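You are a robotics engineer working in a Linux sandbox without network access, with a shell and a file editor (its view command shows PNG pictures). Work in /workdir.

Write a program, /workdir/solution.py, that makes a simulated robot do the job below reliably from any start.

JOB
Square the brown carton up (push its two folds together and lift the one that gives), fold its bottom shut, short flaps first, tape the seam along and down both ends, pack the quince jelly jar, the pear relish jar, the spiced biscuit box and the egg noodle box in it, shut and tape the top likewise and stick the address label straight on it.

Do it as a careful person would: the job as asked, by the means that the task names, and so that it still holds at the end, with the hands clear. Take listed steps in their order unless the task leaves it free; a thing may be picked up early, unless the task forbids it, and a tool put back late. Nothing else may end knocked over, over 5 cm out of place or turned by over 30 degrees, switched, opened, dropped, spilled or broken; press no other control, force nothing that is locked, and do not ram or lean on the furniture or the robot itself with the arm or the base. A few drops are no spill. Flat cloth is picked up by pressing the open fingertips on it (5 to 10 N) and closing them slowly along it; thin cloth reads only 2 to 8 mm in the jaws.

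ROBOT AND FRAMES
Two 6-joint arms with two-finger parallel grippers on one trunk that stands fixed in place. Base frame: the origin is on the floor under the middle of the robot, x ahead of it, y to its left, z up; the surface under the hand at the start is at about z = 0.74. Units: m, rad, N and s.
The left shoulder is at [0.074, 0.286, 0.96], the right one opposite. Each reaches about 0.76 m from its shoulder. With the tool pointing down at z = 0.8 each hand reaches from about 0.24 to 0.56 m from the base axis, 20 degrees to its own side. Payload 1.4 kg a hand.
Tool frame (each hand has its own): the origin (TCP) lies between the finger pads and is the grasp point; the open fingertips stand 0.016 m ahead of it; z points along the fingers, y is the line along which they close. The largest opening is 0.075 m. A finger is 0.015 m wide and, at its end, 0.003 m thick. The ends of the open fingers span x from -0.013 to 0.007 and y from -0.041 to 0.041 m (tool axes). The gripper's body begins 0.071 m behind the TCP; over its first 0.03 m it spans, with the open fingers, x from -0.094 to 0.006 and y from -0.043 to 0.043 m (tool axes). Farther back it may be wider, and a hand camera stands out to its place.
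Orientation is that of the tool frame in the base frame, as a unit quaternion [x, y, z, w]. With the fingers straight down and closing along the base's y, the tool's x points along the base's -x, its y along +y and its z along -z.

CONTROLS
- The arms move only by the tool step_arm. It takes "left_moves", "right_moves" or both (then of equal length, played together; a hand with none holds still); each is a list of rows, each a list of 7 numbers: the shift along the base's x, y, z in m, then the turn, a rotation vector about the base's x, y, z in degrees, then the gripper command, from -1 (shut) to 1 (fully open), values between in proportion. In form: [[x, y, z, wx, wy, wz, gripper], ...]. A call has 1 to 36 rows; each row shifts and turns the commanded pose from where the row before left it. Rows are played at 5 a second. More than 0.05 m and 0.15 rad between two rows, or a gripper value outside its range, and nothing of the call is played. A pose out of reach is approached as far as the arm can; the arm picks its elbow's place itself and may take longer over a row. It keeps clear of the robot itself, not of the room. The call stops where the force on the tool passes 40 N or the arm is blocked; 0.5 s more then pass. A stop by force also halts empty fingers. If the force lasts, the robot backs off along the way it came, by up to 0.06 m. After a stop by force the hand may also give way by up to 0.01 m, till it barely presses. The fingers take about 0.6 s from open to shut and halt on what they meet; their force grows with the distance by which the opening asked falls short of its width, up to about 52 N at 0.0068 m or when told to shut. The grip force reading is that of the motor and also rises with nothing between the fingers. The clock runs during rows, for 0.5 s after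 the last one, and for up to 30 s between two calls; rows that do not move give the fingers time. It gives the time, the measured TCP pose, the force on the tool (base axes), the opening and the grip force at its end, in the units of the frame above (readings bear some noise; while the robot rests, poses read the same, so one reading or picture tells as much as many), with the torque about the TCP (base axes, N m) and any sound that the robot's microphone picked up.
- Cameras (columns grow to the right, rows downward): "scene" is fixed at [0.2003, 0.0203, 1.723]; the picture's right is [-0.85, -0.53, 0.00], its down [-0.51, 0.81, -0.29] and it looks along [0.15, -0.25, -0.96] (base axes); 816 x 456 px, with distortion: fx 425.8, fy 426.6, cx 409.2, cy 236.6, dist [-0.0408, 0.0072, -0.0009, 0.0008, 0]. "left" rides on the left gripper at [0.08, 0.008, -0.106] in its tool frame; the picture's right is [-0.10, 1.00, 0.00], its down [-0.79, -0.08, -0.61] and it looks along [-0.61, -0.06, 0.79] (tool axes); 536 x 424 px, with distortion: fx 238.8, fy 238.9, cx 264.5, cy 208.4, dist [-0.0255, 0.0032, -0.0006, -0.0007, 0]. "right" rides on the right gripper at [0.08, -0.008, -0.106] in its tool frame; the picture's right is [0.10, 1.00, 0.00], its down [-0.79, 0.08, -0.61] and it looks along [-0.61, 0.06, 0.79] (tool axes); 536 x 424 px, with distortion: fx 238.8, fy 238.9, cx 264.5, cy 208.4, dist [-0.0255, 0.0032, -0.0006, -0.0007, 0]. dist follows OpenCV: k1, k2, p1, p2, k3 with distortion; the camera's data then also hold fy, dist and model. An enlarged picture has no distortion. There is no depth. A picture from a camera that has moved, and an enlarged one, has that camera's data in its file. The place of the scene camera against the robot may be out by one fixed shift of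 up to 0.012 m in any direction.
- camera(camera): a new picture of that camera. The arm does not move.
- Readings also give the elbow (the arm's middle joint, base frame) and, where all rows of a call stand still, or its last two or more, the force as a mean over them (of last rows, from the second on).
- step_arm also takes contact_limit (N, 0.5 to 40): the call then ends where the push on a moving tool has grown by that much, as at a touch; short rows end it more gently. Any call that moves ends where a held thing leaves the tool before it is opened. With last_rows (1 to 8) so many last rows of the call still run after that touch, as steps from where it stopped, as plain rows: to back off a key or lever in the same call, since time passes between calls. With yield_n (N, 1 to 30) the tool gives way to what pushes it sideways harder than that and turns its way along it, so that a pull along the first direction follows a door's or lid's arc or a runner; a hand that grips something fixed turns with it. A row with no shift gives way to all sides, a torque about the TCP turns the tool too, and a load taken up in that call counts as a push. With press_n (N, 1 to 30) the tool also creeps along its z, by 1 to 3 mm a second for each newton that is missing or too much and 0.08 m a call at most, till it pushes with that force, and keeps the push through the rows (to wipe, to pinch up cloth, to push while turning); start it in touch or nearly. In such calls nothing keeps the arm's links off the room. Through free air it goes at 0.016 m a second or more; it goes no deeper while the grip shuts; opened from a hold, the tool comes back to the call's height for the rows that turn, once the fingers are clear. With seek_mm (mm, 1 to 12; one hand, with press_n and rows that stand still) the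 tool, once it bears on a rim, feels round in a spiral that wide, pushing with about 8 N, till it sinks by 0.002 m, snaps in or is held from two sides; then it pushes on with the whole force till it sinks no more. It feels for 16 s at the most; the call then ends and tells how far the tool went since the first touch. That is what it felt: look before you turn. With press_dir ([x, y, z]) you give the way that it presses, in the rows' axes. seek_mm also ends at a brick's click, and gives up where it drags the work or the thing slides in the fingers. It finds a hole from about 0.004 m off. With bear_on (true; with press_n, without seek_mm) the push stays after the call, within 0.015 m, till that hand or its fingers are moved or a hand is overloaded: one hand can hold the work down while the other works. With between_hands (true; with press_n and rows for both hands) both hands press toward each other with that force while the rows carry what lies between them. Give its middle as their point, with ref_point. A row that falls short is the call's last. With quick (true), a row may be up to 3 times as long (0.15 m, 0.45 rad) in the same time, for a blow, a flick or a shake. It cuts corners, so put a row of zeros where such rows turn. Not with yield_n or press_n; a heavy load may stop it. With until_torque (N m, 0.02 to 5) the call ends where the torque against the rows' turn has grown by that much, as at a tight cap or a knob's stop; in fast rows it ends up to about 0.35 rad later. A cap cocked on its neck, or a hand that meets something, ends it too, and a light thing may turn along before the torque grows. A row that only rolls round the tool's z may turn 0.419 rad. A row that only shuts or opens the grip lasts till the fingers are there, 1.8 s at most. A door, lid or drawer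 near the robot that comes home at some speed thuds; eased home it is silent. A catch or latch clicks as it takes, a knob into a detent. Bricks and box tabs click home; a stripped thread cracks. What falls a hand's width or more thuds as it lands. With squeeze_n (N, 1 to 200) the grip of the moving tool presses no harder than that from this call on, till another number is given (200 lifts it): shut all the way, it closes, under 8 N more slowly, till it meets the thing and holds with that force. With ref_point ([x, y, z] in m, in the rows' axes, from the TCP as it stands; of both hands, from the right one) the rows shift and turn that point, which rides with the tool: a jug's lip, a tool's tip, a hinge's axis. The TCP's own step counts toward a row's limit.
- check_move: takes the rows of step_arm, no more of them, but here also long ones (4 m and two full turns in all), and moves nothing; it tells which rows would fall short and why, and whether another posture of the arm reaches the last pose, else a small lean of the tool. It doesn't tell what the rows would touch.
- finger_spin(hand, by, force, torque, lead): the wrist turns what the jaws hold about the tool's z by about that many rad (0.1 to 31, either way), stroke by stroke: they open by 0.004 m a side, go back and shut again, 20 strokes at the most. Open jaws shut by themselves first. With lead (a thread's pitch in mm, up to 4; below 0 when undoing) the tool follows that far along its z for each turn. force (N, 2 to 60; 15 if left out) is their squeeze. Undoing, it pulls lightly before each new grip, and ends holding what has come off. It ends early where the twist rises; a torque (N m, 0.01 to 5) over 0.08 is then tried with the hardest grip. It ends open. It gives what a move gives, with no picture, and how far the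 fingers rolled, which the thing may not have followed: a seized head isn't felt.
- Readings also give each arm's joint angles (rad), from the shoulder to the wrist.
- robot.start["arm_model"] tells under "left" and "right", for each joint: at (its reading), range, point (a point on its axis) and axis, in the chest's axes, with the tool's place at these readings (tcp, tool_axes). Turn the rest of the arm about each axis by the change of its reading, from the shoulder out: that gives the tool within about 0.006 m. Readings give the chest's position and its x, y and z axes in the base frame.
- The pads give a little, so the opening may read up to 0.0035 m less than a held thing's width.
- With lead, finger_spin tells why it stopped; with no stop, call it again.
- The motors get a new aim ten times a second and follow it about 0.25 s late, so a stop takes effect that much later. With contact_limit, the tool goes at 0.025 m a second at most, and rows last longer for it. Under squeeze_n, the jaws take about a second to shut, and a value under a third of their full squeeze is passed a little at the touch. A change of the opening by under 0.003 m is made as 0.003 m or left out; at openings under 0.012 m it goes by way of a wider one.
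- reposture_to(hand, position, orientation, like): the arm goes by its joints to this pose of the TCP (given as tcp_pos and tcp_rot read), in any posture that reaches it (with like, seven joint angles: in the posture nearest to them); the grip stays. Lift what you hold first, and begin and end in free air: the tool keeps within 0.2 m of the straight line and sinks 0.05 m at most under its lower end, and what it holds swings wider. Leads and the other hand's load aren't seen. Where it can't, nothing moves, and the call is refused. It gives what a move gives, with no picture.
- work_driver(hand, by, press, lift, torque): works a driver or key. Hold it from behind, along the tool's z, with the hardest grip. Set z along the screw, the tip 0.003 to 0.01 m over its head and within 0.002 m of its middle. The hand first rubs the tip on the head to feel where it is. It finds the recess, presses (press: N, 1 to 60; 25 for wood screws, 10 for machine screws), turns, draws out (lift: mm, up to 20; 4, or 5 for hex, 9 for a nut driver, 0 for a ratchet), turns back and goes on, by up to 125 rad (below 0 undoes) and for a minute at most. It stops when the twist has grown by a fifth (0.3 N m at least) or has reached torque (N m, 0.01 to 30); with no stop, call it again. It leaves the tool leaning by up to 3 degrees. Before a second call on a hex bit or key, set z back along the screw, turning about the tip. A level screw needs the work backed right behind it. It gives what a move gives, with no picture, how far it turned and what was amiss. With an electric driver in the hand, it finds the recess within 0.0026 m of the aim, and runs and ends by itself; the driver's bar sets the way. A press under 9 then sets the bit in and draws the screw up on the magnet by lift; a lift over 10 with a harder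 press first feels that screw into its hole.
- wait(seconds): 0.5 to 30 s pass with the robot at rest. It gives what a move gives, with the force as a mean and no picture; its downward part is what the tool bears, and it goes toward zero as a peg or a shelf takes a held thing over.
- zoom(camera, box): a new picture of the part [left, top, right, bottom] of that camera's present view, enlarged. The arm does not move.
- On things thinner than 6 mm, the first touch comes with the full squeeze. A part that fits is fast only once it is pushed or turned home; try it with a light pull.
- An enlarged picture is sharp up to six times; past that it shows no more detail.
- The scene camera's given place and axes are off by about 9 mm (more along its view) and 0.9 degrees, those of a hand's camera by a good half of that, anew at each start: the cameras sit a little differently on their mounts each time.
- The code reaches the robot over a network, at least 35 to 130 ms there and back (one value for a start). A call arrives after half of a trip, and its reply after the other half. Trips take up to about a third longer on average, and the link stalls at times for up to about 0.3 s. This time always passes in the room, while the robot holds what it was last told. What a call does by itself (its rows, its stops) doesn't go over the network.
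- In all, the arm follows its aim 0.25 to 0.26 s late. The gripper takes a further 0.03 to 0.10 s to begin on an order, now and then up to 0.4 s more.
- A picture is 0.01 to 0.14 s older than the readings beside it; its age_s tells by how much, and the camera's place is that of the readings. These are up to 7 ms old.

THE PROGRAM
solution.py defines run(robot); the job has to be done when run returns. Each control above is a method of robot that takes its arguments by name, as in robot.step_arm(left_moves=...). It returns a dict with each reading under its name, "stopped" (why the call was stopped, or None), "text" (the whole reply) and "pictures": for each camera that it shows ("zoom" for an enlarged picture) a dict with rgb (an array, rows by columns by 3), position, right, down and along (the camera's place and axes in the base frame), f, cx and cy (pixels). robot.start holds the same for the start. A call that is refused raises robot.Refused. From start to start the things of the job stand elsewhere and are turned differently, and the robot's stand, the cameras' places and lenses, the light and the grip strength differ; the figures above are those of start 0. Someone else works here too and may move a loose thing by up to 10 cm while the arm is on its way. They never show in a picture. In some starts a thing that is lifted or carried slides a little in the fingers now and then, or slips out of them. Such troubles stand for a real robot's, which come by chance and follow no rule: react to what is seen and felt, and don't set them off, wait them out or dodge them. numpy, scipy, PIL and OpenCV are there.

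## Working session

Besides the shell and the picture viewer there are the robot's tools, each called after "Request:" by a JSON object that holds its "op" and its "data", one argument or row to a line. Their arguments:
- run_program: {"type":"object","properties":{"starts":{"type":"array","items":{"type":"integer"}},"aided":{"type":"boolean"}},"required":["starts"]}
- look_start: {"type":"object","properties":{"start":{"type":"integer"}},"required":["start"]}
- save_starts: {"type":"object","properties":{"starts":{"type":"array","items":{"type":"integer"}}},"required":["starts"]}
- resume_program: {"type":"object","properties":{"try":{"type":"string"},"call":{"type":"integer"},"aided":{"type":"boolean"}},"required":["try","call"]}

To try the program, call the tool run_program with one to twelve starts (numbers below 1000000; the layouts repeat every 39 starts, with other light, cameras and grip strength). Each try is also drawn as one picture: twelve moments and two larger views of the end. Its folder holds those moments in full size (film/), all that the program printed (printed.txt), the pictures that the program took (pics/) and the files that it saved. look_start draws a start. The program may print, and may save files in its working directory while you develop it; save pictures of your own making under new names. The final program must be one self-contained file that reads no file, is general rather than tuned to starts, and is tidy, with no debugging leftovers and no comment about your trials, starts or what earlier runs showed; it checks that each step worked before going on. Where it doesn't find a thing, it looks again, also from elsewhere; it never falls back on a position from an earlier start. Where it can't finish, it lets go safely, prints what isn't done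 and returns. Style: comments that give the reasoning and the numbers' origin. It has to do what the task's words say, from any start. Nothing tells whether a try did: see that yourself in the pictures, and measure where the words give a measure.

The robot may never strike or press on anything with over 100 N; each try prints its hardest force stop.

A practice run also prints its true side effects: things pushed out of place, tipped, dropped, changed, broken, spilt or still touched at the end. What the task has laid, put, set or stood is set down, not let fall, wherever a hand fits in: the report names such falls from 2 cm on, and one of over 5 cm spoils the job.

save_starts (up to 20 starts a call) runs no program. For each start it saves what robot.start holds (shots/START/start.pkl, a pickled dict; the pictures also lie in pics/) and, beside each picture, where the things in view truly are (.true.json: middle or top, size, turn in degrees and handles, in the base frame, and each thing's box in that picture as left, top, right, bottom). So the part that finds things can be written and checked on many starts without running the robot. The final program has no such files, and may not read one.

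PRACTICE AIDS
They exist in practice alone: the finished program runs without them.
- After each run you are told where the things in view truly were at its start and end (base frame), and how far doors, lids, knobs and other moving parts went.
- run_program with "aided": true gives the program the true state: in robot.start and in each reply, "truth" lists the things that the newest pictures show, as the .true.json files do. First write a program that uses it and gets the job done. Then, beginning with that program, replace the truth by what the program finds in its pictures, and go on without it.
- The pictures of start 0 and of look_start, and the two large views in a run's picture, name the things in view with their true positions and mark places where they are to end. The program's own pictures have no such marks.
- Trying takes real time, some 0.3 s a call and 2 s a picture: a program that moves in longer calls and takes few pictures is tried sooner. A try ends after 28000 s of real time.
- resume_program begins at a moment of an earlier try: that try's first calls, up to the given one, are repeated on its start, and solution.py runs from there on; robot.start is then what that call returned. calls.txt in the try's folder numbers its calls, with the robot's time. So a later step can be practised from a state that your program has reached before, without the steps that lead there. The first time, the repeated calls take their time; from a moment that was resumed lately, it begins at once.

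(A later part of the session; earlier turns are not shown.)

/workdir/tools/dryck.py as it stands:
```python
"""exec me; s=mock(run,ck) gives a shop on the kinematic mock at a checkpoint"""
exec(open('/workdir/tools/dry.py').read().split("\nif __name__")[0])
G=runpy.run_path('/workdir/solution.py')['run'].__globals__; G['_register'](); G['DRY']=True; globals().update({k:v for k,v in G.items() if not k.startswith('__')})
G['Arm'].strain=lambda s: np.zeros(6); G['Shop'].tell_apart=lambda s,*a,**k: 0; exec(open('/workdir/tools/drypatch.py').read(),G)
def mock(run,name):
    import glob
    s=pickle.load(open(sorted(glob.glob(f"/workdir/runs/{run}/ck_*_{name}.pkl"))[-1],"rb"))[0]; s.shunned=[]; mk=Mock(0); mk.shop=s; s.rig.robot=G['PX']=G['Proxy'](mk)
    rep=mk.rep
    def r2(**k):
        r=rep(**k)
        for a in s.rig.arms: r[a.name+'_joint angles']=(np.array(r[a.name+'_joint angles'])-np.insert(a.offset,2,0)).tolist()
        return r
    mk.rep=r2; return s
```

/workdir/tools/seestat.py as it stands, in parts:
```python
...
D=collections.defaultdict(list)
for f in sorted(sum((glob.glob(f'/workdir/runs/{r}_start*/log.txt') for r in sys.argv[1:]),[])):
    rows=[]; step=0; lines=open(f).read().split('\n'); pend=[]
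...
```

```bash
cd /workdir && ls runs/057_start201 runs/057_start203; cat runs/057_start201/printed.txt; echo ----; cat runs/057_start203/printed.txt; for s in 200 202 204 205 206 207 208 209 210 211; do echo "-- $s"; cat runs/057_start$s/printed.txt | cut -c1-160; done; cat tools/g.py tools/ends.py
```

```text
runs/057_start201:
calls.txt
film
film.png
pics
printed.txt
solution.py

runs/057_start203:
calls.txt
film
film.png
pics
printed.txt
solution.py
pack_next: stopped in row 1 (right hand): the held thing left the tool; the commanded pose is now the measured one
pack_next: the goods are not all packed
pack_next: the goods are not all packed
pack_next: the goods are not all packed
pack_next: the goods are not all packed
pack_next: the goods are not all packed
pack_next: the goods are not all packed
Not done: pack the goods; fold its top shut; tape its top; put the tape gun back; stick the label on; take the hands away
----
tape_end: stopped in row 8 (right hand): the held thing left the tool; the commanded pose is now the measured one
tape_end: the right hand has no room to work
tape_end: the right hand has no room to work
tape_end: the right hand has no room to work
tape_end: the right hand has no room to work
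tape_end: the right hand has no room to work
Not done: tape its top; put the tape gun back; stick the label on; take the hands away
-- 200
take_label: the label is out of reach
The job is done.
-- 202
The job is done.
-- 204
tape_end: stopped in row 5 (right hand): the held thing left the tool; the commanded pose is now the measured one
pack_next: stopped in row 6 (left hand): the held thing left the tool; the commanded pose is now the measured one
tape_end: stopped in row 2 (left hand): the held thing left the tool; the commanded pose is now the measured one
tape_end: stopped in row 5 (right hand): the held thing left the tool; the commanded pose is now the measured one
The job is done.
-- 205
The job is done.
-- 206
open_carton: a pose was out of reach
The job is done.
-- 207
The job is done.
-- 208
return_gun: stopped in row 3 (right hand): the held thing left the tool; the commanded pose is now the measured one
The job is done.
-- 209
The job is done.
-- 210
pack_next: stopped in row 6 (right hand): the held thing left the tool; the commanded pose is now the measured one
The job is done.
-- 211
return_gun: stopped in row 4 (right hand): the held thing left the tool; the commanded pose is now the measured one
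The job is done.
"""g.py cols size files... : grid, each tile fitted in size x size -> view/m.png"""
import cv2,numpy as np,sys,os
c,S=int(sys.argv[1]),int(sys.argv[2]); fs=sys.argv[3:]; T=[]
for f in fs:
    i=cv2.imread(f); s=S/max(i.shape[:2]); i=cv2.resize(i,None,fx=s,fy=s,interpolation=cv2.INTER_AREA if s<1 else cv2.INTER_CUBIC); t=np.zeros((S,S,3),np.uint8); t[:min(S,i.shape[0]),:min(S,i.shape[1])]=i[:S,:S]
    l=os.path.basename(f)[1:-4]; cv2.putText(t,l,(3,12),0,0.4,(0,0,0),3); cv2.putText(t,l,(3,12),0,0.4,(0,255,255),1); T.append(t)
T+=[T[0]*0]*(-len(T)%c); cv2.imwrite('/workdir/view/m.png',np.vstack([np.hstack(T[k:k+c]) for k in range(0,len(T),c)]))
import sys,glob,cv2,numpy as np
run=sys.argv[1]; t=[]
for d in sorted(glob.glob(f'/workdir/runs/{run}_start*')):
    n=d.split('start')[1]
    if len(sys.argv)>2 and n not in sys.argv[2:]: continue
    im=cv2.imread(sorted(glob.glob(d+'/film/*.png'))[-1]); im=cv2.resize(im,(600,335),interpolation=cv2.INTER_AREA); cv2.putText(im,n,(5,22),0,0.8,(0,255,255),2); t.append(im)
while len(t)%3: t.append(t[0]*0)
cv2.imwrite('/workdir/view/m.png',np.vstack([np.hstack(t[i:i+3]) for i in range(0,len(t),3)]))
```

```bash
cd /workdir && cat src/b_rig.py; sed -n 1,208p src/f_things.py
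```

```text
# ---------------------------------------------------------------- driving the arms
# Each joint is a spring between its aim and its reading, with dry friction. These figures
# follow from how far the readings trail the aims under known loads. Leading the aim by
# torque / stiffness makes a hand rest where it is wanted and push with a chosen force.

STIFFNESS = vec(80, 80, 80, 10, 10, 10)  # N m / rad
FRICTION = vec(0.35, 0.75, 0.55, 0.06, 0.065, 0.047)  # N m
FLEX = np.radians([0.05, 0.05, 0.08, 0.45, 0.45, 0.45])  # rad / N m, beyond what the motors read
PLAY = math.radians(0.26)  # slack of the first joint; weight takes up that of the others
WIDEST = 0.075


class Arm:
    """One arm. Poses and joint angles are true ones unless their name says read or aim."""

    def __init__(self, name):
        self.name, self.side = name, 1 if name == "right" else -1
        self.offset = np.zeros(6)  # true minus read joint angles, found by calibrate()
        self.mount = None  # the hand camera in tool axes
        self.carry(None)
        self.lead, self.trim, self.slack = np.zeros(6), np.zeros(6), 0.0
        self.aim = self.goal = self.grip = None
        self.source = self.girth = None  # where its load was picked up, and how wide it read
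        self.pinch = None  # the flap that it holds, and the tool's pose in that flap's frame

    def carry(self, thing, hold=None):
        """Note what the hand holds, and that thing's frame in tool axes."""
        self.load, self.hold = thing, hold
        self.carried = [(hold @ thing.middle, -thing.weight * Z)] if thing else []
        self.held = placed(hold, thing.balls) if thing else np.zeros((0, 4))

    def take_reading(self, reply):
        self.read = np.delete(np.array(reply[self.name + "_joint angles"], float), 2)
        self.read_pose = Pose(reply[self.name + "_tcp_pos"],
                              Rotation.from_quat(reply[self.name + "_tcp_rot"]).as_matrix())
        self.width = reply[self.name + "_gripper_width"]

    def sag(self, q):
        weight = own_weight(self.side, q) + joint_torques(self.side, q, self.carried)
        return FLEX * weight + vec(self.slack, 0, 0, 0, 0, 0)

    @property
    def q(self):
        return self.read + self.offset + self.sag(self.read) - FLEX * self.strain()

    @property
    def pose(self):
        return forward(self.side, self.q)

    @property
    def tip(self):
        return self.pose @ TIP

    @property
    def target(self):
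        return forward(self.side, self.goal)

    def forget_aim(self):
        """After a stop the robot aims at where it stood, from where a load has since sunk."""
        self.aim = forward(self.side, self.read - joint_torques(self.side, self.read, self.carried) / STIFFNESS)
        self.lead, self.trim, self.push = np.zeros(6), np.zeros(6), np.zeros(6)
        self.goal, self.force, self.adrift = self.q, None, True
        self.grip = 0 if self.load or self.width < 0.006 else self.width

    def room(self, q):
        """How far (rad) the nearest joint is from its end."""
        if q is None:
            return -9.0
        return min((q - self.offset - RANGE[:, 0]).min(), (RANGE[:, 1] - q + self.offset).min())

    def solve(self, pose):
        q = inverse(self.side, pose)
        if self.room(q) < -0.03:
            raise Trouble(f"the {self.name} hand cannot reach {np.round(pose.p, 2)}")
        return q

    def line(self, *poses, step=0.025, rows=1):
        """Joint angles, one set a row, along straight lines through the poses."""
        path, start = [], self.target
        for end in poses:
            count = math.ceil(max(rows, norm(end.p - start.p) / step, norm(rotvec(end.R @ start.R.T)) / (4 * step)))
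            path += [self.solve(start.toward(end, k / count)) for k in range(1, count + 1)]
            start = end
        return path

    def aim_for(self, q, push):
        """The aim that brings the joints to q while they exert the torques push."""
        moved = q - self.goal
        self.lead = np.clip(self.lead + 8 * moved, -FRICTION / STIFFNESS, FRICTION / STIFFNESS)
        self.slack = float(np.clip(self.slack - moved[0], -PLAY, PLAY))
        self.trim *= np.exp(-np.abs(moved) / 0.15)  # what held in one posture fades in the next
        if push.any() and not self.load:
            # The robot takes an arm for blocked whose aim, with all its leads, is 0.1 m ahead of it.
            push = push * min(1, 0.07 / norm(forward(self.side, q + push / STIFFNESS).p - forward(self.side, q).p))
        self.goal, self.push = q, push
        torques = push - joint_torques(self.side, q, self.carried)
        aim = q - self.offset - self.sag(q) + torques / STIFFNESS + FLEX * push + self.lead + self.trim
        return forward(self.side, np.clip(aim, RANGE[:, 0] + 0.004, RANGE[:, 1] - 0.004))

    def correct(self):
        """A joint that fell short gets more of a lead; one that overshot is led back."""
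        error = self.goal - self.q
        error[np.abs(error) < 0.0006] = 0
        self.trim = np.clip(self.trim + error * (error * self.lead > 0), -0.04, 0.04)
        self.lead = np.where(error == 0, self.lead, np.sign(error) * FRICTION / STIFFNESS)

    def strain(self):
        """Torques that the joints exert on what the hand touches, from how far they trail."""
        aimed = inverse(self.side, self.aim)
        trail = np.zeros(6) if aimed is None else aimed - self.read - self.lead - self.trim
        return trail * STIFFNESS + joint_torques(self.side, self.read, self.carried)


class Rig:
    """The robot: plays paths of true joint angles and takes pictures with true camera poses."""

    def __init__(self, robot):
        self.robot = robot
        self.left, self.right = self.arms = Arm("left"), Arm("right")
        for arm in self.arms:
            arm.take_reading(robot.start)
            arm.forget_aim()
            arm.adrift = False
            arm.mount = arm.read_pose.inv() @ View(robot.start["pictures"][arm.name]).pose
        self.lenses = {name: View(robot.start["pictures"][name]) for name in ("scene", "left", "right")}
        self.scene_error = Pose()
        self.heard = ""  # the sounds of the last path

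    def play(self, paths, forces=None, grips=None, **options):
        """Play {arm: path} together.

        forces maps an arm to the (point in tool axes, force) that it exerts at the path's end,
        or to a list of these, one a row. grips maps an arm to its opening (m) at the end."""
        count = max(map(len, paths.values()))
        tracks = {}
        for arm, path in paths.items():
            force, push0, grip0 = (forces or {}).get(arm), arm.push, arm.grip
            arm.grip = (grips or {}).get(arm, grip0)
            tracks[arm] = [(arm.aim, grip0)]
            for k in range(count):
                q, share = path[min(k, len(path) - 1)], (k + 1) / count
                if isinstance(force, list):
                    push = joint_torques(arm.side, q, [force[min(k, len(force) - 1)]])
                else:
                    push = (1 - share) * push0 + share * joint_torques(arm.side, q, [force] if force else [])
                tracks[arm].append((arm.aim_for(q, push), grip0 + share * (arm.grip - grip0)))
            arm.aim, arm.force = tracks[arm][-1][0], force[-1] if isinstance(force, list) else force
        rows, self.heard = {arm: [] for arm in paths}, ""
        for k in range(count):
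            steps = {arm: (t[k + 1][0].p - t[k][0].p, rotvec(t[k + 1][0].R @ t[k][0].R.T))
                     for arm, t in tracks.items()}
            # A row may be 0.05 m and 0.15 rad long at the most.
            parts = max(1 + int(max(norm(shift) / 0.048, norm(spin) / 0.145)) for shift, spin in steps.values())
            for arm, (shift, spin) in steps.items():
                grip = min(1.0, max(-1.0, 2 * tracks[arm][k + 1][1] / WIDEST - 1))
                rows[arm] += [[*(shift / parts).tolist(), *np.degrees(spin / parts).tolist(), float(grip)]] * parts
        for first in range(0, len(next(iter(rows.values()))), 36):
            moves = {arm.name + "_moves": r[first:first + 36] for arm, r in rows.items()}
            reply = self.robot.step_arm(**moves, **options)
            self.heard += str(reply.get("heard") or "")
            for arm in self.arms:
                arm.take_reading(reply)
            if reply["stopped"] or "out of reach" in reply["text"]:
                for arm in self.arms if reply["stopped"] else paths:
                    arm.forget_aim()
                raise Stopped(reply["stopped"] or "a pose was out of reach")

    def take_aim(self, arm):
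        """Rows are steps from the robot's aim, which a stop leaves only roughly known. A move by the joints sets it anew."""
        try:
            reply = self.robot.reposture_to(hand=arm.name, position=arm.aim.p.tolist(), like=np.insert(arm.read, 2, 0).tolist(),
                                            orientation=Rotation.from_matrix(arm.aim.R).as_quat().tolist())
        except self.robot.Refused:
            return
        for each in self.arms:
            each.take_reading(reply)
        arm.adrift = False
        log('   AIM', arm.name, (arm.strain() / FRICTION).round(1), reply['text'][:100].replace('\n', ' '))

    def move(self, arm, *poses, force=None, grip=None, step=0.025, rows=1, **options):
        """Straight lines of one hand; force is exerted at the fingertips."""
        self.play({arm: arm.line(*poses, step=step, rows=rows)}, None if force is None else {arm: (TIP, force)},
                  None if grip is None else {arm: grip}, **options)

    def settle(self, *arms, within=0.0012):
        """Work off what friction or a springy load has left between the goal and the hand."""
        for _ in range(3):
            off = [arm for arm in arms if norm(arm.pose.p - arm.target.p) > within]
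            if not off:
                return
            for arm in off:
                arm.correct()
            self.play({arm: [arm.goal] * 2 for arm in off}, {arm: arm.force for arm in off})

    def aimed(self, view, arm):
        """The view with its camera's true pose and with the arms that may hide things in it."""
        view.pose = arm.pose @ arm.mount if arm else self.scene_error @ view.pose
        view.postures = [(each, each.q - each.offset, each.width) for each in self.arms]
        return view

    def preview(self, arm=None):
        """A camera as it stands now, to tell what a picture would take in."""
        return self.aimed(copy.copy(self.lenses[arm.name if arm else "scene"]), arm)

    def look(self, arm=None, box=None):
        """A picture by a hand's camera or, with no arm, the scene's; enlarged if box is given."""
        name = arm.name if arm else "scene"
        if box is None:
            reply = self.robot.camera(camera=name)
        else:
            reply, name = self.robot.zoom(camera=name, box=[int(round(b)) for b in box]), "zoom"
        return self.aimed(View(reply["pictures"][name], arm), arm)


def joint_line(side, start, end, step=0.035):
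    """Joint angles, one set a row, on the straight way in joint space; eased at both ends."""
    probes = [forward(side, start + (end - start) * k / 8) for k in range(9)]
    length = sum(max(norm(a.p - b.p), norm(rotvec(a.R @ b.R.T)) / 3.6) for a, b in zip(probes, probes[1:]))
    count = math.ceil(length / step) + 2
    speeds = np.minimum(1, np.minimum(np.arange(count) + 1, count - np.arange(count)) / 2.5)
    return [start + (end - start) * share for share in np.cumsum(speeds) / speeds.sum()]


# ---------------------------------------------------------------- pictures

class View:
    """A picture with its camera's pose (x right, y down, z along) and lens."""

    def __init__(self, picture, arm=None):
        self.rgb, self.arm = np.ascontiguousarray(picture["rgb"]), arm
        U, _, W = np.linalg.svd(np.column_stack([picture["right"], picture["down"], picture["along"]]))
        self.pose = Pose(picture["position"], U @ W)
        self.f = picture["f"]
        self.K = np.array([[self.f, 0, picture["cx"]], [0, picture.get("fy", self.f), picture["cy"]], [0, 0, 1]])
        self.dist = np.array(picture.get("dist", np.zeros(5)), float)
        self.size = self.rgb.shape[1::-1]
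        self.postures = []
        if arm:
            self.q = arm.q - arm.offset

    def blockers(self):
        """Balls round the arms, grown to close the gaps between them."""
        balls = np.vstack([part for arm, q, width in self.postures for part in arm_balls(arm, q + arm.offset, width)])
        balls[:, 3] += 0.006
        return balls[np.linalg.norm(balls[:, :3] - self.pose.p, axis=1) > balls[:, 3] + 0.012]

    def project(self, points):
        """Pixels of base-frame points; far outside the picture for points that it cannot show."""
        c = (np.asarray(points, float) - self.pose.p) @ self.pose.R
        x, y = c[..., 0] / np.maximum(c[..., 2], 1e-3), c[..., 1] / np.maximum(c[..., 2], 1e-3)
        k1, k2, p1, p2, k3 = self.dist
        r2 = np.minimum(x * x + y * y, 3.0)  # the lens model holds within the field of view only
        radial = 1 + r2 * (k1 + r2 * (k2 + r2 * k3))
        xc, yc = np.clip(x, -2, 2), np.clip(y, -2, 2)
        u = x * radial + 2 * p1 * xc * yc + p2 * (r2 + 2 * xc * xc)
        v = y * radial + 2 * p2 * xc * yc + p1 * (r2 + 2 * yc * yc)
        return np.stack([self.K[0, 0] * u + self.K[0, 2], self.K[1, 1] * v + self.K[1, 2]], -1)

    def sight(self, pixels):
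        """Lines of sight through pixels in the camera's axes, with z = 1."""
        flat = cv2.undistortPoints(np.asarray(pixels, float).reshape(-1, 1, 2), self.K, self.dist).reshape(-1, 2)
        return np.column_stack([flat, np.ones(len(flat))])


# ---------------------------------------------------------------- the things on the table
# Sizes are measured in calibrated pictures. Each thing's frame lies under its middle.

def level(x, y, yaw, z=0.0):
    return Pose((x, y, z), rot(Z, yaw))


def moved(pose, shapes):
    copies = [copy.copy(shape) for shape in shapes]
    for shape in copies:
        shape.pose = pose @ shape.pose
    return copies


def block(size, paint, x=0.0, y=0.0, z=0.0):
    return Box(Pose((x, y, z + size[2] / 2)), size, paint)


def can(radius, height, paint, x=0.0, y=0.0, z=0.0):
    return Can(Pose((x, y, z + height / 2)), radius, height, paint)


class Thing:
    """A rigid thing standing on a level. It looks the same after a turn by period.

    patch tells how to seek it in a colour map: paint, height, size and the patch's middle."""

    def __init__(self, name, parts, patch, floor=BOARD, period=180, weight=0.0, middle=(0, 0, 0.03)):
        self.name, self.parts, self.patch, self.floor, self.period = name, parts, patch, floor, period
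        self.weight, self.middle = weight, vec(*middle)
        self.pose, self.dropped = None, False

    @property
    def balls(self):
        return np.vstack([part.balls() for part in self.parts if part.half.min() > 0.002])

    @property
    def shapes(self):
        return [] if self.pose is None else moved(self.pose, self.parts)

    @property
    def place(self):
        return vec(*self.pose.p[:2], heading(self.pose.R[:, 0]))

    def model(self, values):
        return moved(level(*values, self.floor), self.parts)

    def fit(self, views, guess, others=(), spread=(0.012, 0.012, 8)):
        fit = Fit(self.model, guess, spread, views, others, spacing=max(0.005, max(self.patch[2]) / 30))
        inside = vec(*fit.values[:2], self.floor + self.patch[1] / 2, 0)[None]
        if any(shape.gaps(inside) < -0.002 for shape in others):
            fit.quality = fit.evidence = 0.0  # it has latched on to another thing
        return fit

    def seek(self, views, others=(), near=None, reach=9):
        """The best fit among the places where its colours are, or None."""
        paint, height, size, *offset = self.patch
        yaws = np.arange(0, 180, 10) if self.period else [0]
        shares = colour_map(views, paint, self.floor + height)
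        cells = np.column_stack([MAP.reshape(-1, 2), np.tile((self.floor + height / 2, 0), (shares.size, 1))])
        for shape in others:
            shares[shape.gaps(cells).reshape(shares.shape) < -0.001] = 0
        fits = []
        for x, y, yaw in patches(shares, size, yaws, near, reach):
            for turned in range(0, max(self.period, 1), 180):
                at = level(x, y, yaw + turned) @ -vec(*(offset or (0, 0)), 0)
                fits.append(self.fit(views, (*at[:2], yaw + turned), others))
        return max((fit for fit in fits if fit.quality), key=lambda fit: fit.evidence, default=None)

    def put(self, fit):
        """Of the turns that look alike, it keeps the one nearest to what it had."""
        x, y, yaw = fit.values
        before = yaw if self.pose is None else self.place[2]
        self.pose = level(x, y, before + wrap(yaw - before, self.period) if self.period else 0, self.floor)


class Good(Thing):
    """A thing to be packed, which may topple if it is dropped.

    ways are how it can rest, upright first, each as its size, parts, patch and period. In the others
    it is righted by a quarter turn about its y axis that brings x to the top, or by two such turns."""

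    def __init__(self, name, ways, weight):
        super().__init__(name, None, None, weight=weight)
        self.ways = ways
        self.rest(0)

    def rest(self, way):
        self.way = way
        self.size, self.parts, self.patch, self.period = self.ways[way]


def jar():
    parts = [can(0.0245, 0.052, "amber or red"), can(0.0232, 0.0095, "lid", z=0.0585)]
    lying = moved(Pose((-0.034, 0, 0.025), rot(Y, 90)), parts)
    return Good("a jar", [((0.05, 0.05, 0.068), parts, ("amber or red", 0.047, (0.045, 0.045)), 0),
                          ((0.068, 0.05, 0.05), lying, ("amber or red", 0.032, (0.062, 0.045)), 360)], 1.6)


def packet(name, paint, *sizes):
    return Good(name, [(size, [block(size, paint)], (paint, size[2] - 0.011, size[:2]), 180) for size in sizes], 0.8)


def slab(name, size):
    return Thing(name, [block(size, "tan")], ("not table", size[2], size[:2]), floor=TABLE)


# The tape gun lies on its side; x runs along its handle toward the roller.
ROLLER = vec(0.1425, -0.052, 0.029)
HUB = (0.03, 0.01)
GUN = [block((0.12, 0.024, 0.028), "blue", -0.094, -0.0175, 0.015), can(0.0535, 0.047, "orange or glare", *HUB, 0.005),
       can(0.036, 0.002, "blue or glare", *HUB, 0.052), can(0.01, 0.051, "black", *ROLLER[:2], 0.003),
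       block((0.05, 0.04, 0.047), None, 0.12, -0.018, 0.005)]

# The label lies on its feeder and overhangs it toward -x.
LABEL = vec(0.114, 0.076, 0.0002)
FEEDER = [block((0.1065, 0.118, 0.073), "black", 0.031), block(LABEL, "white", z=0.0745)]

# The instruction card is a tent of two sheets, with its origin under the middle of its front edge.
CARD = [Box(Pose((0.0965 + 0.048 * side, 0, 0.1325), rot(Y, -20 * side)), (0.003, 0.44, 0.282)) for side in (-1, 1)]

# The carton: half its length and half its width between the creases, and its walls' height.
LONG, WIDE, DEEP = 0.095, 0.0675, 0.101
SHEET, FLAP = 0.0035, 0.0685
SIDES = "left", "right", "near", "far"


class Carton:
    """Its pose lies in the middle of the rim that is worked on, with x along the long walls to
    the right and z out of that end. skew (degrees) shifts the far wall to the right. folds are
    that end's flap angles, from 0 (open) to 90 (shut); floored says that the other end is shut."""

    def __init__(self, pose, skew=0.0, floored=False):
        self.pose, self.skew, self.floored = pose, skew, floored
        self.folds = dict.fromkeys(SIDES, 0.0)

    def but(self, **changes):
        """A copy with other flap angles (by side), pose, skew or floored."""
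        other = copy.copy(self)
        other.folds = {side: changes.pop(side, angle) for side, angle in self.folds.items()}
        other.__dict__.update(changes)
        return other

    @property
    def across(self):
        """The direction of the short walls in its own axes."""
        return vec(sin(self.skew), cos(self.skew), 0)

    def flap(self, side, angle=None):
        """A flap's frame: on its crease, with y out of its outer face and z along it."""
        angle = self.folds[side] if angle is None else angle
        sign = 1 if side in ("right", "far") else -1
        if side in ("left", "right"):
            # The short flaps are creased lower by the sheet's thickness, to lie under the long ones.
            middle, out = sign * LONG * X - 0.004 * Z, sign * cross(self.across, Z)
        else:
            middle, out = sign * WIDE * self.across, sign * Y
        along, out_now = Z * cos(angle) - out * sin(angle), out * cos(angle) + Z * sin(angle)
        return self.pose @ Pose(middle + out * SHEET / 2, np.column_stack([cross(out_now, along), out_now, along]))

    def leaf(self, side, angle=None):
        width = 2 * (WIDE if side in ("left", "right") else LONG) - 0.005
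        return Box(self.flap(side, angle) @ Pose(FLAP / 2 * Z), (width, SHEET, FLAP), "tan")

    @property
    def walls(self):
        """The walls with what is at the other end: open flaps or the floor."""
        shapes = []
        for side in SIDES:
            crease = self.flap(side, 0)
            width, height = (2 * WIDE, DEEP - 0.008) if side in ("left", "right") else (2 * LONG, DEEP)
            shapes.append(Box(crease @ Pose(-height / 2 * Z), (width, SHEET, height), "tan"))
            if not self.floored:
                shapes.append(Box(crease @ Pose(-(height + FLAP / 2) * Z), (width - 0.005, SHEET, FLAP), "tan"))
        if self.floored:
            shapes.append(Box(self.pose @ Pose((0.002 - DEEP) * Z), (2 * LONG + SHEET, 2 * WIDE + SHEET, 0.008), "tan"))
        return shapes

    def without(self, *sides):
        return self.walls + [self.leaf(side) for side in SIDES if side not in sides]

    @property
    def shapes(self):
        return self.without()

    @property
    def lying(self):
        return self.pose.R[2, 2] < 0.5

    @property
    def lowest(self):
        return min(shape.corners()[:, 2].min() for shape in self.walls)

    def resting(self, skew=None):
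        """A copy set on the table; if it lies, another skew leaves the lower wall in its place."""
        other = self.but(skew=self.skew if skew is None else skew)
        if self.lying:
            other.pose = other.pose + (self.flap("near").p - other.flap("near").p)
        other.pose = other.pose + (TABLE - other.lowest) * Z
        return other

    def varied(self, x, y, yaw, skew, *folds):
        """A copy shifted, turned about the upright, skewed and folded by so much more."""
        pose = self.pose.turned(rot(Z, yaw), self.pose @ (-DEEP / 2 * Z)) + (x, y, 0)
        other = self.but(pose=pose, **{side: self.folds[side] + more for side, more in zip(SIDES, folds)})
        return other.resting(self.skew + skew)
```

```bash
cd /workdir && python3 - <<'E'
import glob,cv2,numpy as np
t=[]
for s in (201,203):
    f=sorted(glob.glob(f'runs/057_start{s}/film/*.png'))
    im=cv2.imread(f[-1]); print(f[-1],im.shape); t.append(im)
cv2.imwrite('view/m.png',np.vstack(t))
E
tail -n 5 runs/057_start201/calls.txt | cut -c1-200; wc -l runs/057_start201/calls.txt runs/057_start203/calls.txt; grep -n "held thing" runs/057_start201/calls.txt runs/057_start203/calls.txt | cut -c1-250; ls runs | grep -E "^05[4-7]" | tr '\n' ' '
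```

```text
runs/057_start201/film/11_1265s.png (400, 640, 3)
runs/057_start203/film/11_1527s.png (400, 640, 3)
758 1259.5 s step_arm
759 1260.7 s step_arm
760 1262.4 s step_arm
761 1263.8 s step_arm
762 1265.2 s step_arm
  762 runs/057_start201/calls.txt
  949 runs/057_start203/calls.txt
 1711 total
054_start40 054_start41 054_start44 054_start54 054_start57 054_start64 054_start67 054_start72 055_start101 055_start103 055_start106 055_start109 055_start45 055_start50 055_start79 055_start93 056_start106 056_start109 056_start114 056_start116 056_start50 056_start81 056_start82 056_start85 056_start88 056_start91 056_start94 056_start98 057_start200 057_start201 057_start202 057_start203 057_start204 057_start205 057_start206 057_start207 057_start208 057_start209 057_start210 057_start211 
```

View /workdir/view/m.png

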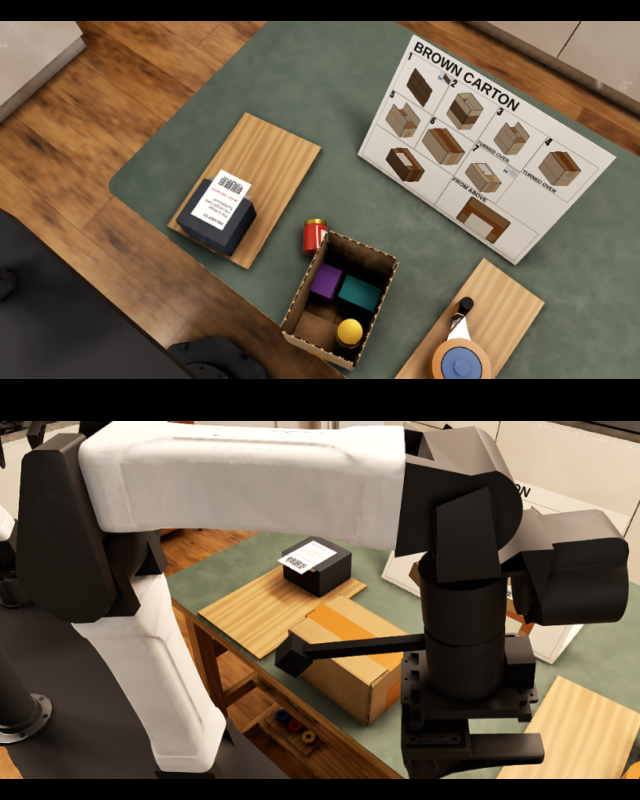

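```bash
cd /workdir && for d in runs/04[4-9]_* runs/05[0-6]_*; do if [ -f $d/log.txt ]; then grep -H "held thing" $d/log.txt | grep STOP | sed -e 's/runs\///; s/\/log.txt//; s/; the commanded pose is now the measured one//; s/: the held thing left the tool//' | cut -c1-150; fi; done; for d in runs/05[0-6]_*; do echo -n "$(basename $d):$(grep -c 'job is done' $d/printed.txt) "; done
```

```text
048_start0:[605 927s]    STOP stopped in row 6 (left hand) <pick_up:1890 relay:2232>
048_start0:[626 958s]    STOP stopped in row 6 (right hand) <pick_up:1890 pack_next:2272>
053_start16:[816 1205s]    STOP stopped in row 7 (right hand) <go:1311 bring_gun:2019>
055_start93:[251 441s]    STOP stopped in row 4 (right hand) <go:1331 set_down:2031>
055_start93:[466 794s]    STOP stopped in row 6 (right hand) <go:1331 tape_end:2193>
056_start109:[986 1559s]    STOP stopped in row 6 (right hand) <pick_up:2046 take_gun:2128>
056_start116:[557 955s]    STOP stopped in row 6 (right hand) <pick_up:2046 pack_next:2530>
056_start116:[890 1448s]    STOP stopped in row 2 (left hand) <tape_end:2259 carry_out:2803>
056_start81:[660 1036s]    STOP stopped in row 6 (right hand) <pick_up:2046 pack_next:2530>
056_start85:[573 921s]    STOP stopped in row 6 (right hand) <pick_up:2046 pack_next:2530>
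056_start85:[1020 1563s]    STOP stopped in row 3 (left hand) <tape_end:2259 carry_out:2803>
056_start94:[666 1103s]    STOP stopped in row 11 (right hand) <go:1348 put_in:2495>
056_start98:[431 718s]    STOP stopped in row 3 (left hand) <tape_end:2258 carry_out:2803>
056_start98:[651 1039s]    STOP stopped in row 5 (right hand) <pick_up:2046 pack_next:2530>
056_start98:[738 1158s]    STOP stopped in row 5 (left hand) <pick_up:2046 relay:2473>
050_start0:0 051_start0:0 051_start9:0 052_start0:0 053_start11:0 053_start16:0 053_start28:0 053_start9:0 054_start40:0 054_start41:0 054_start44:0 054_start54:0 054_start57:0 054_start64:0 054_start67:0 054_start72:1 055_start101:1 055_start103:1 055_start106:0 055_start109:0 055_start45:1 055_start50:0 055_start79:1 055_start93:0 056_start106:1 056_start109:1 056_start114:1 056_start116:1 056_start50:0 056_start81:1 056_start82:1 056_start85:0 056_start88:1 056_start91:1 056_start94:0 056_start98:0 
```

```bash
cd /workdir && cat /tmp/carry.py; cat tools/drypatch.py; sed -n 1,200p tools/dry.py; cat mk.sh
```

```text
exec(open('/workdir/tools/dry.py').read().split("\nif __name__")[0])
def trace(n):
    g=runpy.run_path('/workdir/solution.py'); G=g['run'].__globals__; G['DRY']=True; mk=Mock(n); S=G['Shop']
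    S.survey=fake_survey(G,n,mk); G['Arm'].strain=lambda s: np.zeros(6); exec(open('/workdir/tools/drypatch.py').read(),G)
    play=G['Rig'].play; out=[]
    def spy(self,paths,*a,**k):
        for arm,p in paths.items():
            if arm.load and arm.load.weight and len(p)>4 and sys._getframe(1).f_code.co_name=='go':
                pts=np.array([G['forward'](arm.side,q)@arm.hold@arm.load.middle for q in [arm.goal]+p]); r=np.linalg.norm(pts[:,:2]-(0.06,-0.3),axis=1)
                e=mk.shop.front(pts[:,1])
                out.append(f"{n} {sys._getframe(2).f_code.co_name:10s} {arm.load.name[-7:]} rows={len(p)} from={pts[0].round(2)} to={pts[-1].round(2)} rmax={r.max():.2f} zmax={pts[:,2].max():.2f} edge={(pts[:,0]-e).min():.2f} ymin={pts[:,1].min():.2f}"+(f" r8={pts[7:10].round(2).tolist()}" if '-v' in sys.argv and 'gun' in arm.load.name else ''))
        return play(self,paths,*a,**k)
    G['Rig'].play=spy
    with contextlib.redirect_stdout(io.StringIO()): g['run'](mk)
    return out
import multiprocessing as mp
for o in mp.get_context('fork').Pool(2).map(trace,[int(a) for a in sys.argv[1:] if a!='-v']): print('\n'.join(o))
_pu=pick_up
def pick_up(shop,arm,thing,grip,width,*a):
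    arm.mock_w=width; return _pu(shop,arm,thing,grip,width,*a)
_sd=set_down
def set_down(shop,arm,*a,**k):
    r=_sd(shop,arm,*a,**k); arm.mock_w=0.003; return r
_pi=put_in
def put_in(shop,*a,**k):
    r=_pi(shop,*a,**k); shop.right.mock_w=0.003; return r
white_at=lambda *a: True
_ro=roll
def roll(*a): _ro(*a); return True
JOB[0][1][0]=Shop.survey
"""dry.py [-v] [layouts...] : run solution.py on a kinematic mock with perception bypassed"""
import sys,pickle,runpy,os,io,contextlib,traceback,collections
exec(open('/workdir/tools/lay.py').read().split("if __name__")[0])
class Mock:
    class Refused(Exception): pass
    def __init__(s,n):
        s.start=pickle.load(open(f'/workdir/shots/{n}/start.pkl','rb')); s.t=0
        s.pose={h:Pose(s.start[h+'_tcp_pos'],Rotation.from_quat(s.start[h+'_tcp_rot']).as_matrix()) for h in('left','right')}; s.g={'left':1,'right':1}
    def rep(s,**k):
        r=dict(s.start); r.update(stopped=None,text='',time_s=round(s.t,1),heard=None)
        for h,sd in(('left',-1),('right',1)):
            arm=getattr(s.shop,h); q=arm.goal-arm.sag(arm.goal)
            r[h+'_joint angles']=np.insert(q,2,0).tolist(); r[h+'_tcp_pos']=s.pose[h].p.tolist(); r[h+'_tcp_rot']=Rotation.from_matrix(s.pose[h].R).as_quat().tolist(); r[h+'_gripper_width']=max((s.g[h]+1)*0.0375,getattr(arm,'mock_w',0.003))
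        r.update(k); return r
    def step_arm(s,**kw):
        for h in('left','right'):
            for r in kw.get(h+'_moves',[]):
                assert norm(r[:3])<=0.05 and norm(np.radians(r[3:6]))<=0.15 and abs(r[6])<=1
                s.pose[h]=Pose(s.pose[h].p+r[:3],turn(np.radians(r[3:6]))@s.pose[h].R); s.g[h]=r[6]
        s.t+=0.5+0.2*max(len(kw.get(h+'_moves',[])) for h in('left','right')); return s.rep()
    def wait(s,seconds): s.t+=seconds; return s.rep()
    def camera(s,camera): return s.rep(pictures={camera:s.start['pictures'][camera]})
    def zoom(s,camera,box): return s.rep(pictures={'zoom':s.start['pictures'][camera]})
BOARDS={5:(0.5,0.14,-90),11:(0.365,-0.005,101),25:(0.47,0.16,-90),36:(0.43,0.08,-90)}
def fake_survey(G,n,mk):
    def survey(s):
        mk.shop=s; o=layout(n); lv=G['level']; rng=np.random.default_rng(n)
        B=lv(*BOARDS[n],TABLE) if n in BOARDS else lv(*o['B'].p[:2],heading(o['B'].R[:,0]),TABLE)
        s.board.pose=B; T=o['T']; yaw=heading(B.R[:,0])
        for th,nm,d in zip(s.goods,('spiced biscuit box','egg noodle box','pear relish jar','quince jelly jar'),((-0.052,-0.044),(0.057,-0.045),(0.047,-0.13),(-0.048,-0.13))):
            p=T[nm]['centre'] if nm in T else B@vec(*d,0); th.pose=lv(*p[:2],yaw,BOARD)
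        s.feeder.pose=lv(*(B@vec(0,0.075,0))[:2],yaw+90,BOARD)
        g=(o['G'].p[0],o['G'].p[1],heading(o['G'].R[:,0])) if 'G' in o else (B.p[0]+rng.uniform(-0.02,0.02),B.p[1]-rng.uniform(0.575,0.63),rng.uniform(-8,10))
        s.gun.pose=lv(*g,BOARD); s.gun_board.pose=lv(g[0],g[1],g[2]+90,TABLE)
        e=B.p[0]-rng.uniform(0.18,0.21); s.edge=lv(e,0,0,TABLE); s.card.pose=lv(e+0.39,B.p[1]-0.3,0,TABLE)
        K=o['K']; s.carton=G['Carton'](lv(*(K@vec(0.0675,0,0))[:2],heading(K.R[:,0]))@G['Pose'](-0.0505*Y,rot(X,90)),88).resting()
        s.rig.play({a:G['joint_line'](a.side,a.goal,G['PARKED']) for a in s.rig.arms})
    return survey
def one(n,verbose):
    g=runpy.run_path(os.environ.get('SOL','/workdir/solution.py')); G=g['run'].__globals__; G['DRY']=True; mk=Mock(n); S=G['Shop']
    S.survey=fake_survey(G,n,mk); G['Arm'].strain=lambda s: np.zeros(6)
    if os.path.exists('/workdir/tools/drypatch.py'): exec(open('/workdir/tools/drypatch.py').read(),G)
    buf=io.StringIO(); err=None
    try:
        with contextlib.redirect_stdout(sys.stdout if verbose else buf): g['run'](mk)
    except Exception as e: err=(traceback.format_exc()[-500:] if type(e).__name__!='Trouble' else f'{e} '+' '.join(f'{f.name}:{f.lineno}' for f in traceback.extract_tb(e.__traceback__)[3:]))
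    return n,err,mk.t,G['SCORES']
if __name__=='__main__':
    os.makedirs('/tmp/dry',exist_ok=True); os.chdir('/tmp/dry'); v='-v' in sys.argv; ns=[int(a) for a in sys.argv[1:] if a!='-v'] or range(39)
    import multiprocessing as mp
    res=[one(n,v) for n in ns] if len(ns)==1 else mp.get_context('fork').Pool(2).starmap(one,[(n,v) for n in ns],1)
    low=collections.defaultdict(list)
    errs=collections.defaultdict(list)
    for n,err,t,sc in res:
        if err: errs[err if 'File' in err else __import__('re').sub(r'\[.*?\]','[]',err)].append(n)
    for e,l in errs.items(): print('FAIL',l,e.replace('_choose','').replace('the ',''))
    for n,err,t,sc in res:
        for w,s in sc: low[w].append((round(s,2),n))
    print('ok',sum(not r[1] for r in res),'of',len(res),'time',round(np.mean([r[2] for r in res])))
    for w,l in low.items():
      if min(l)[0]<float(os.environ.get('LOW',0.9)): print(w,'median',np.median([s for s,_ in l]).round(2),'worst',' '.join(f'{s}({n})' for s,n in sorted(l)[:5]))
#!/bin/bash
# mk.sh exp/file.py : library + dev harness + experiment -> solution.py
cd /workdir; cat src/[a-y]_*.py src/z_dev.py "$@" > solution.py; python3 -m py_compile solution.py && echo built
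```

```bash
cd /workdir && cat > mkd.sh <<'E'
#!/bin/bash
# mkd.sh : library + dev harness -> dev.py (offline tests only; solution.py stays as it is)
cd /workdir; cat src/[a-y]_*.py src/z_dev.py "$@" > dev.py; python3 -m py_compile dev.py && echo built
E
chmod +x mkd.sh; ls src; cat exp/s1.py | head; ./mkd.sh; sed -i "s#'/workdir/solution.py'#'/workdir/dev.py'#" tools/dry.py tools/dryck.py /tmp/carry.py; grep -n "solution.py" tools/*.py | cut -c1-140; export OMP_NUM_THREADS=1; time python3 /tmp/carry.py -v 8 6 | cut -c1-230
```

```text
a_math.py
b_rig.py
c_calib.py
d_space.py
dev0.py
dev1.py
e_sight.py
f_things.py
g_shop.py
h_square.py
i_flaps.py
j_tape.py
k_pack.py
l_label.py
m_job.py
z_dev.py
built
tools/ckl.py:2:G=runpy.run_path('/workdir/solution.py')['run'].__globals__; G['_register'](); G['DRY']=True; globals().update({k:v for k,v i
tools/dry.py:1:"""dry.py [-v] [layouts...] : run solution.py on a kinematic mock with perception bypassed"""
tools/geo.py:2:g=runpy.run_path('/workdir/solution.py'); G=g['run'].__globals__; G['DRY']=True
tools/mkfinal.py:17:dst=sys.argv[1] if len(sys.argv)>1 else '/workdir/solution.py'
tools/t12.py:1:exec(open('/workdir/solution.py').read())
tools/t13.py:1:exec(open('/workdir/solution.py').read())
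8 set_down   ape gun rows=13 from=[ 0.5  -0.59  0.8 ] to=[ 0.42 -0.61  0.8 ] rmax=0.53 zmax=0.89 edge=0.12 ymin=-0.63 r8=[[0.43, -0.63, 0.89], [0.43, -0.63, 0.88], [0.43, -0.62, 0.86]]
8 bring_gun  ape gun rows=34 from=[ 0.42 -0.61  0.85] to=[ 0.42 -0.28  1.09] rmax=0.49 zmax=1.21 edge=0.12 ymin=-0.61 r8=[[0.49, -0.53, 0.92], [0.49, -0.52, 0.93], [0.5, -0.51, 0.95]]
8 tape_seam  ape gun rows=22 from=[ 0.42 -0.19  1.15] to=[ 0.42 -0.47  1.04] rmax=0.47 zmax=1.15 edge=0.12 ymin=-0.47 r8=[[0.53, -0.29, 1.14], [0.53, -0.31, 1.14], [0.53, -0.33, 1.14]]
8 bring_gun  ape gun rows=6 from=[ 0.42 -0.47  1.04] to=[ 0.42 -0.45  0.96] rmax=0.40 zmax=1.04 edge=0.12 ymin=-0.47 r8=[]
8 set_down   ape gun rows=34 from=[ 0.42 -0.37  1.16] to=[ 0.42 -0.61  0.83] rmax=0.52 zmax=1.16 edge=0.12 ymin=-0.66 r8=[[0.45, -0.42, 1.09], [0.45, -0.42, 1.08], [0.45, -0.43, 1.07]]
8 tape_end   ape gun rows=23 from=[ 0.42 -0.61  0.85] to=[ 0.42 -0.47  1.04] rmax=0.48 zmax=1.04 edge=0.12 ymin=-0.61 r8=[[0.45, -0.58, 0.92], [0.45, -0.57, 0.93], [0.45, -0.56, 0.94]]
8 bring_gun  ape gun rows=6 from=[ 0.42 -0.47  1.04] to=[ 0.42 -0.45  0.96] rmax=0.40 zmax=1.04 edge=0.12 ymin=-0.47 r8=[]
8 set_down   ape gun rows=34 from=[ 0.42 -0.37  1.16] to=[ 0.42 -0.61  0.83] rmax=0.52 zmax=1.16 edge=0.12 ymin=-0.66 r8=[[0.45, -0.42, 1.09], [0.45, -0.42, 1.08], [0.45, -0.43, 1.07]]
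8 put_in     a jar rows=45 from=[0.37 0.09 0.84] to=[ 0.35 -0.24  0.96] rmax=0.58 zmax=0.98 edge=0.05 ymin=-0.24
8 put_in     a jar rows=23 from=[ 0.37 -0.01  0.84] to=[ 0.36 -0.27  0.96] rmax=0.43 zmax=1.09 edge=0.06 ymin=-0.32
8 put_in     dle box rows=25 from=[ 0.46 -0.02  0.84] to=[ 0.42 -0.22  0.96] rmax=0.51 zmax=1.12 edge=0.12 ymin=-0.22
8 set_down   uit box rows=8 from=[0.46 0.09 0.84] to=[ 0.38 -0.02  0.83] rmax=0.56 zmax=0.84 edge=0.08 ymin=-0.02
8 put_in     uit box rows=24 from=[ 0.38 -0.02  0.84] to=[ 0.43 -0.25  0.96] rmax=0.56 zmax=1.10 edge=0.08 ymin=-0.25
8 bring_gun  ape gun rows=34 from=[ 0.42 -0.61  0.85] to=[ 0.42 -0.28  1.02] rmax=0.50 zmax=1.14 edge=0.12 ymin=-0.61 r8=[[0.49, -0.53, 0.9], [0.5, -0.52, 0.91], [0.5, -0.51, 0.92]]
8 tape_seam  ape gun rows=22 from=[ 0.42 -0.19  1.09] to=[ 0.42 -0.47  0.97] rmax=0.48 zmax=1.09 edge=0.12 ymin=-0.47 r8=[[0.53, -0.29, 1.07], [0.54, -0.31, 1.07], [0.54, -0.34, 1.07]]
8 bring_gun  ape gun rows=6 from=[ 0.42 -0.47  0.97] to=[ 0.42 -0.45  0.9 ] rmax=0.40 zmax=0.97 edge=0.12 ymin=-0.47 r8=[]
8 set_down   ape gun rows=35 from=[ 0.42 -0.37  1.1 ] to=[ 0.42 -0.61  0.83] rmax=0.52 zmax=1.10 edge=0.12 ymin=-0.66 r8=[[0.45, -0.41, 1.05], [0.45, -0.42, 1.04], [0.45, -0.43, 1.03]]
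8 tape_end   ape gun rows=23 from=[ 0.42 -0.61  0.85] to=[ 0.42 -0.47  0.97] rmax=0.48 zmax=0.97 edge=0.12 ymin=-0.61 r8=[[0.45, -0.58, 0.89], [0.46, -0.57, 0.9], [0.46, -0.57, 0.91]]
8 bring_gun  ape gun rows=6 from=[ 0.42 -0.47  0.97] to=[ 0.42 -0.45  0.9 ] rmax=0.40 zmax=0.97 edge=0.12 ymin=-0.47 r8=[]
8 set_down   ape gun rows=35 from=[ 0.42 -0.37  1.1 ] to=[ 0.42 -0.61  0.83] rmax=0.52 zmax=1.10 edge=0.12 ymin=-0.66 r8=[[0.45, -0.41, 1.05], [0.45, -0.42, 1.04], [0.45, -0.43, 1.03]]
8 set_down   ape gun rows=17 from=[ 0.42 -0.61  0.8 ] to=[ 0.5  -0.59  0.8 ] rmax=0.58 zmax=0.89 edge=0.12 ymin=-0.70 r8=[[0.48, -0.69, 0.89], [0.48, -0.7, 0.89], [0.48, -0.7, 0.89]]
6 set_down   ape gun rows=18 from=[ 0.53 -0.49  0.8 ] to=[ 0.46 -0.52  0.8 ] rmax=0.55 zmax=0.91 edge=0.12 ymin=-0.58 r8=[[0.53, -0.58, 0.91], [0.53, -0.58, 0.91], [0.53, -0.58, 0.9]]
6 bring_gun  ape gun rows=38 from=[ 0.46 -0.52  0.85] to=[ 0.43 -0.24  1.09] rmax=0.46 zmax=1.16 edge=0.09 ymin=-0.52 r8=[[0.46, -0.52, 0.92], [0.46, -0.52, 0.93], [0.46, -0.52, 0.95]]
6 tape_seam  ape gun rows=24 from=[ 0.43 -0.15  1.15] to=[ 0.43 -0.44  1.04] rmax=0.48 zmax=1.23 edge=0.09 ymin=-0.44 r8=[[0.49, -0.13, 1.23], [0.49, -0.13, 1.23], [0.49, -0.14, 1.23]]
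6 bring_gun  ape gun rows=6 from=[ 0.43 -0.44  1.04] to=[ 0.43 -0.41  0.96] rmax=0.40 zmax=1.04 edge=0.09 ymin=-0.44 r8=[]
6 set_down   ape gun rows=41 from=[ 0.43 -0.33  1.16] to=[ 0.46 -0.52  0.83] rmax=0.45 zmax=1.21 edge=0.04 ymin=-0.59 r8=[[0.45, -0.34, 1.2], [0.45, -0.35, 1.18], [0.46, -0.36, 1.16]]
6 tape_end   ape gun rows=22 from=[ 0.46 -0.52  0.85] to=[ 0.43 -0.44  1.04] rmax=0.46 zmax=1.04 edge=0.10 ymin=-0.52 r8=[[0.48, -0.49, 0.92], [0.47, -0.49, 0.93], [0.47, -0.48, 0.94]]
6 bring_gun  ape gun rows=6 from=[ 0.43 -0.44  1.04] to=[ 0.43 -0.41  0.96] rmax=0.40 zmax=1.04 edge=0.10 ymin=-0.44 r8=[]
6 set_down   ape gun rows=41 from=[ 0.43 -0.33  1.16] to=[ 0.46 -0.52  0.83] rmax=0.45 zmax=1.21 edge=0.04 ymin=-0.59 r8=[[0.45, -0.34, 1.2], [0.45, -0.35, 1.18], [0.46, -0.36, 1.16]]
6 set_down   uit box rows=23 from=[0.58 0.05 0.84] to=[ 0.4  -0.06  0.82] rmax=0.70 zmax=1.02 edge=0.06 ymin=-0.06
6 put_in     uit box rows=35 from=[ 0.4  -0.06  0.83] to=[ 0.47 -0.24  0.96] rmax=0.46 zmax=1.06 edge=0.06 ymin=-0.27
6 set_down   dle box rows=22 from=[0.56 0.16 0.84] to=[ 0.4  -0.06  0.82] rmax=0.68 zmax=0.88 edge=0.06 ymin=-0.08
6 put_in     dle box rows=27 from=[ 0.4  -0.06  0.83] to=[ 0.46 -0.21  0.96] rmax=0.54 zmax=1.03 edge=0.06 ymin=-0.21
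6 set_down   a jar rows=13 from=[0.66 0.07 0.84] to=[ 0.4  -0.06  0.82] rmax=0.71 zmax=0.84 edge=0.06 ymin=-0.06
6 put_in     a jar rows=23 from=[ 0.4  -0.06  0.83] to=[ 0.39 -0.23  0.96] rmax=0.44 zmax=1.12 edge=0.05 ymin=-0.23
6 set_down   a jar rows=26 from=[0.65 0.17 0.84] to=[ 0.4  -0.06  0.82] rmax=0.83 zmax=1.01 edge=0.06 ymin=-0.06
6 put_in     a jar rows=30 from=[ 0.4  -0.06  0.83] to=[ 0.4  -0.26  0.96] rmax=0.43 zmax=1.13 edge=0.06 ymin=-0.26
6 bring_gun  ape gun rows=38 from=[ 0.46 -0.52  0.85] to=[ 0.43 -0.24  1.02] rmax=0.46 zmax=1.09 edge=0.09 ymin=-0.53 r8=[[0.47, -0.52, 0.9], [0.47, -0.52, 0.91], [0.47, -0.52, 0.92]]
6 tape_seam  ape gun rows=24 from=[ 0.43 -0.15  1.09] to=[ 0.43 -0.44  0.97] rmax=0.49 zmax=1.16 edge=0.09 ymin=-0.44 r8=[[0.49, -0.12, 1.16], [0.49, -0.12, 1.16], [0.5, -0.13, 1.16]]
6 bring_gun  ape gun rows=6 from=[ 0.43 -0.44  0.97] to=[ 0.43 -0.41  0.9 ] rmax=0.40 zmax=0.97 edge=0.09 ymin=-0.44 r8=[]
6 set_down   ape gun rows=33 from=[ 0.43 -0.33  1.1 ] to=[ 0.46 -0.52  0.83] rmax=0.45 zmax=1.15 edge=0.09 ymin=-0.52 r8=[[0.45, -0.34, 1.14], [0.46, -0.35, 1.13], [0.47, -0.35, 1.11]]
6 tape_end   ape gun rows=22 from=[ 0.46 -0.52  0.85] to=[ 0.43 -0.44  0.97] rmax=0.46 zmax=0.97 edge=0.10 ymin=-0.52 r8=[[0.48, -0.49, 0.89], [0.48, -0.49, 0.9], [0.48, -0.49, 0.9]]
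6 bring_gun  ape gun rows=6 from=[ 0.43 -0.44  0.97] to=[ 0.43 -0.41  0.9 ] rmax=0.40 zmax=0.97 edge=0.10 ymin=-0.44 r8=[]
6 set_down   ape gun rows=33 from=[ 0.43 -0.33  1.1 ] to=[ 0.46 -0.52  0.83] rmax=0.45 zmax=1.15 edge=0.09 ymin=-0.52 r8=[[0.45, -0.34, 1.14], [0.46, -0.35, 1.13], [0.47, -0.35, 1.11]]
6 set_down   ape gun rows=21 from=[ 0.46 -0.52  0.8 ] to=[ 0.53 -0.49  0.8 ] rmax=0.52 zmax=0.85 edge=0.12 ymin=-0.52 r8=[[0.57, -0.43, 0.85], [0.57, -0.43, 0.85], [0.57, -0.43, 0.85]]
real	0m32.137s
user	0m53.958s
sys	0m0.081s
```

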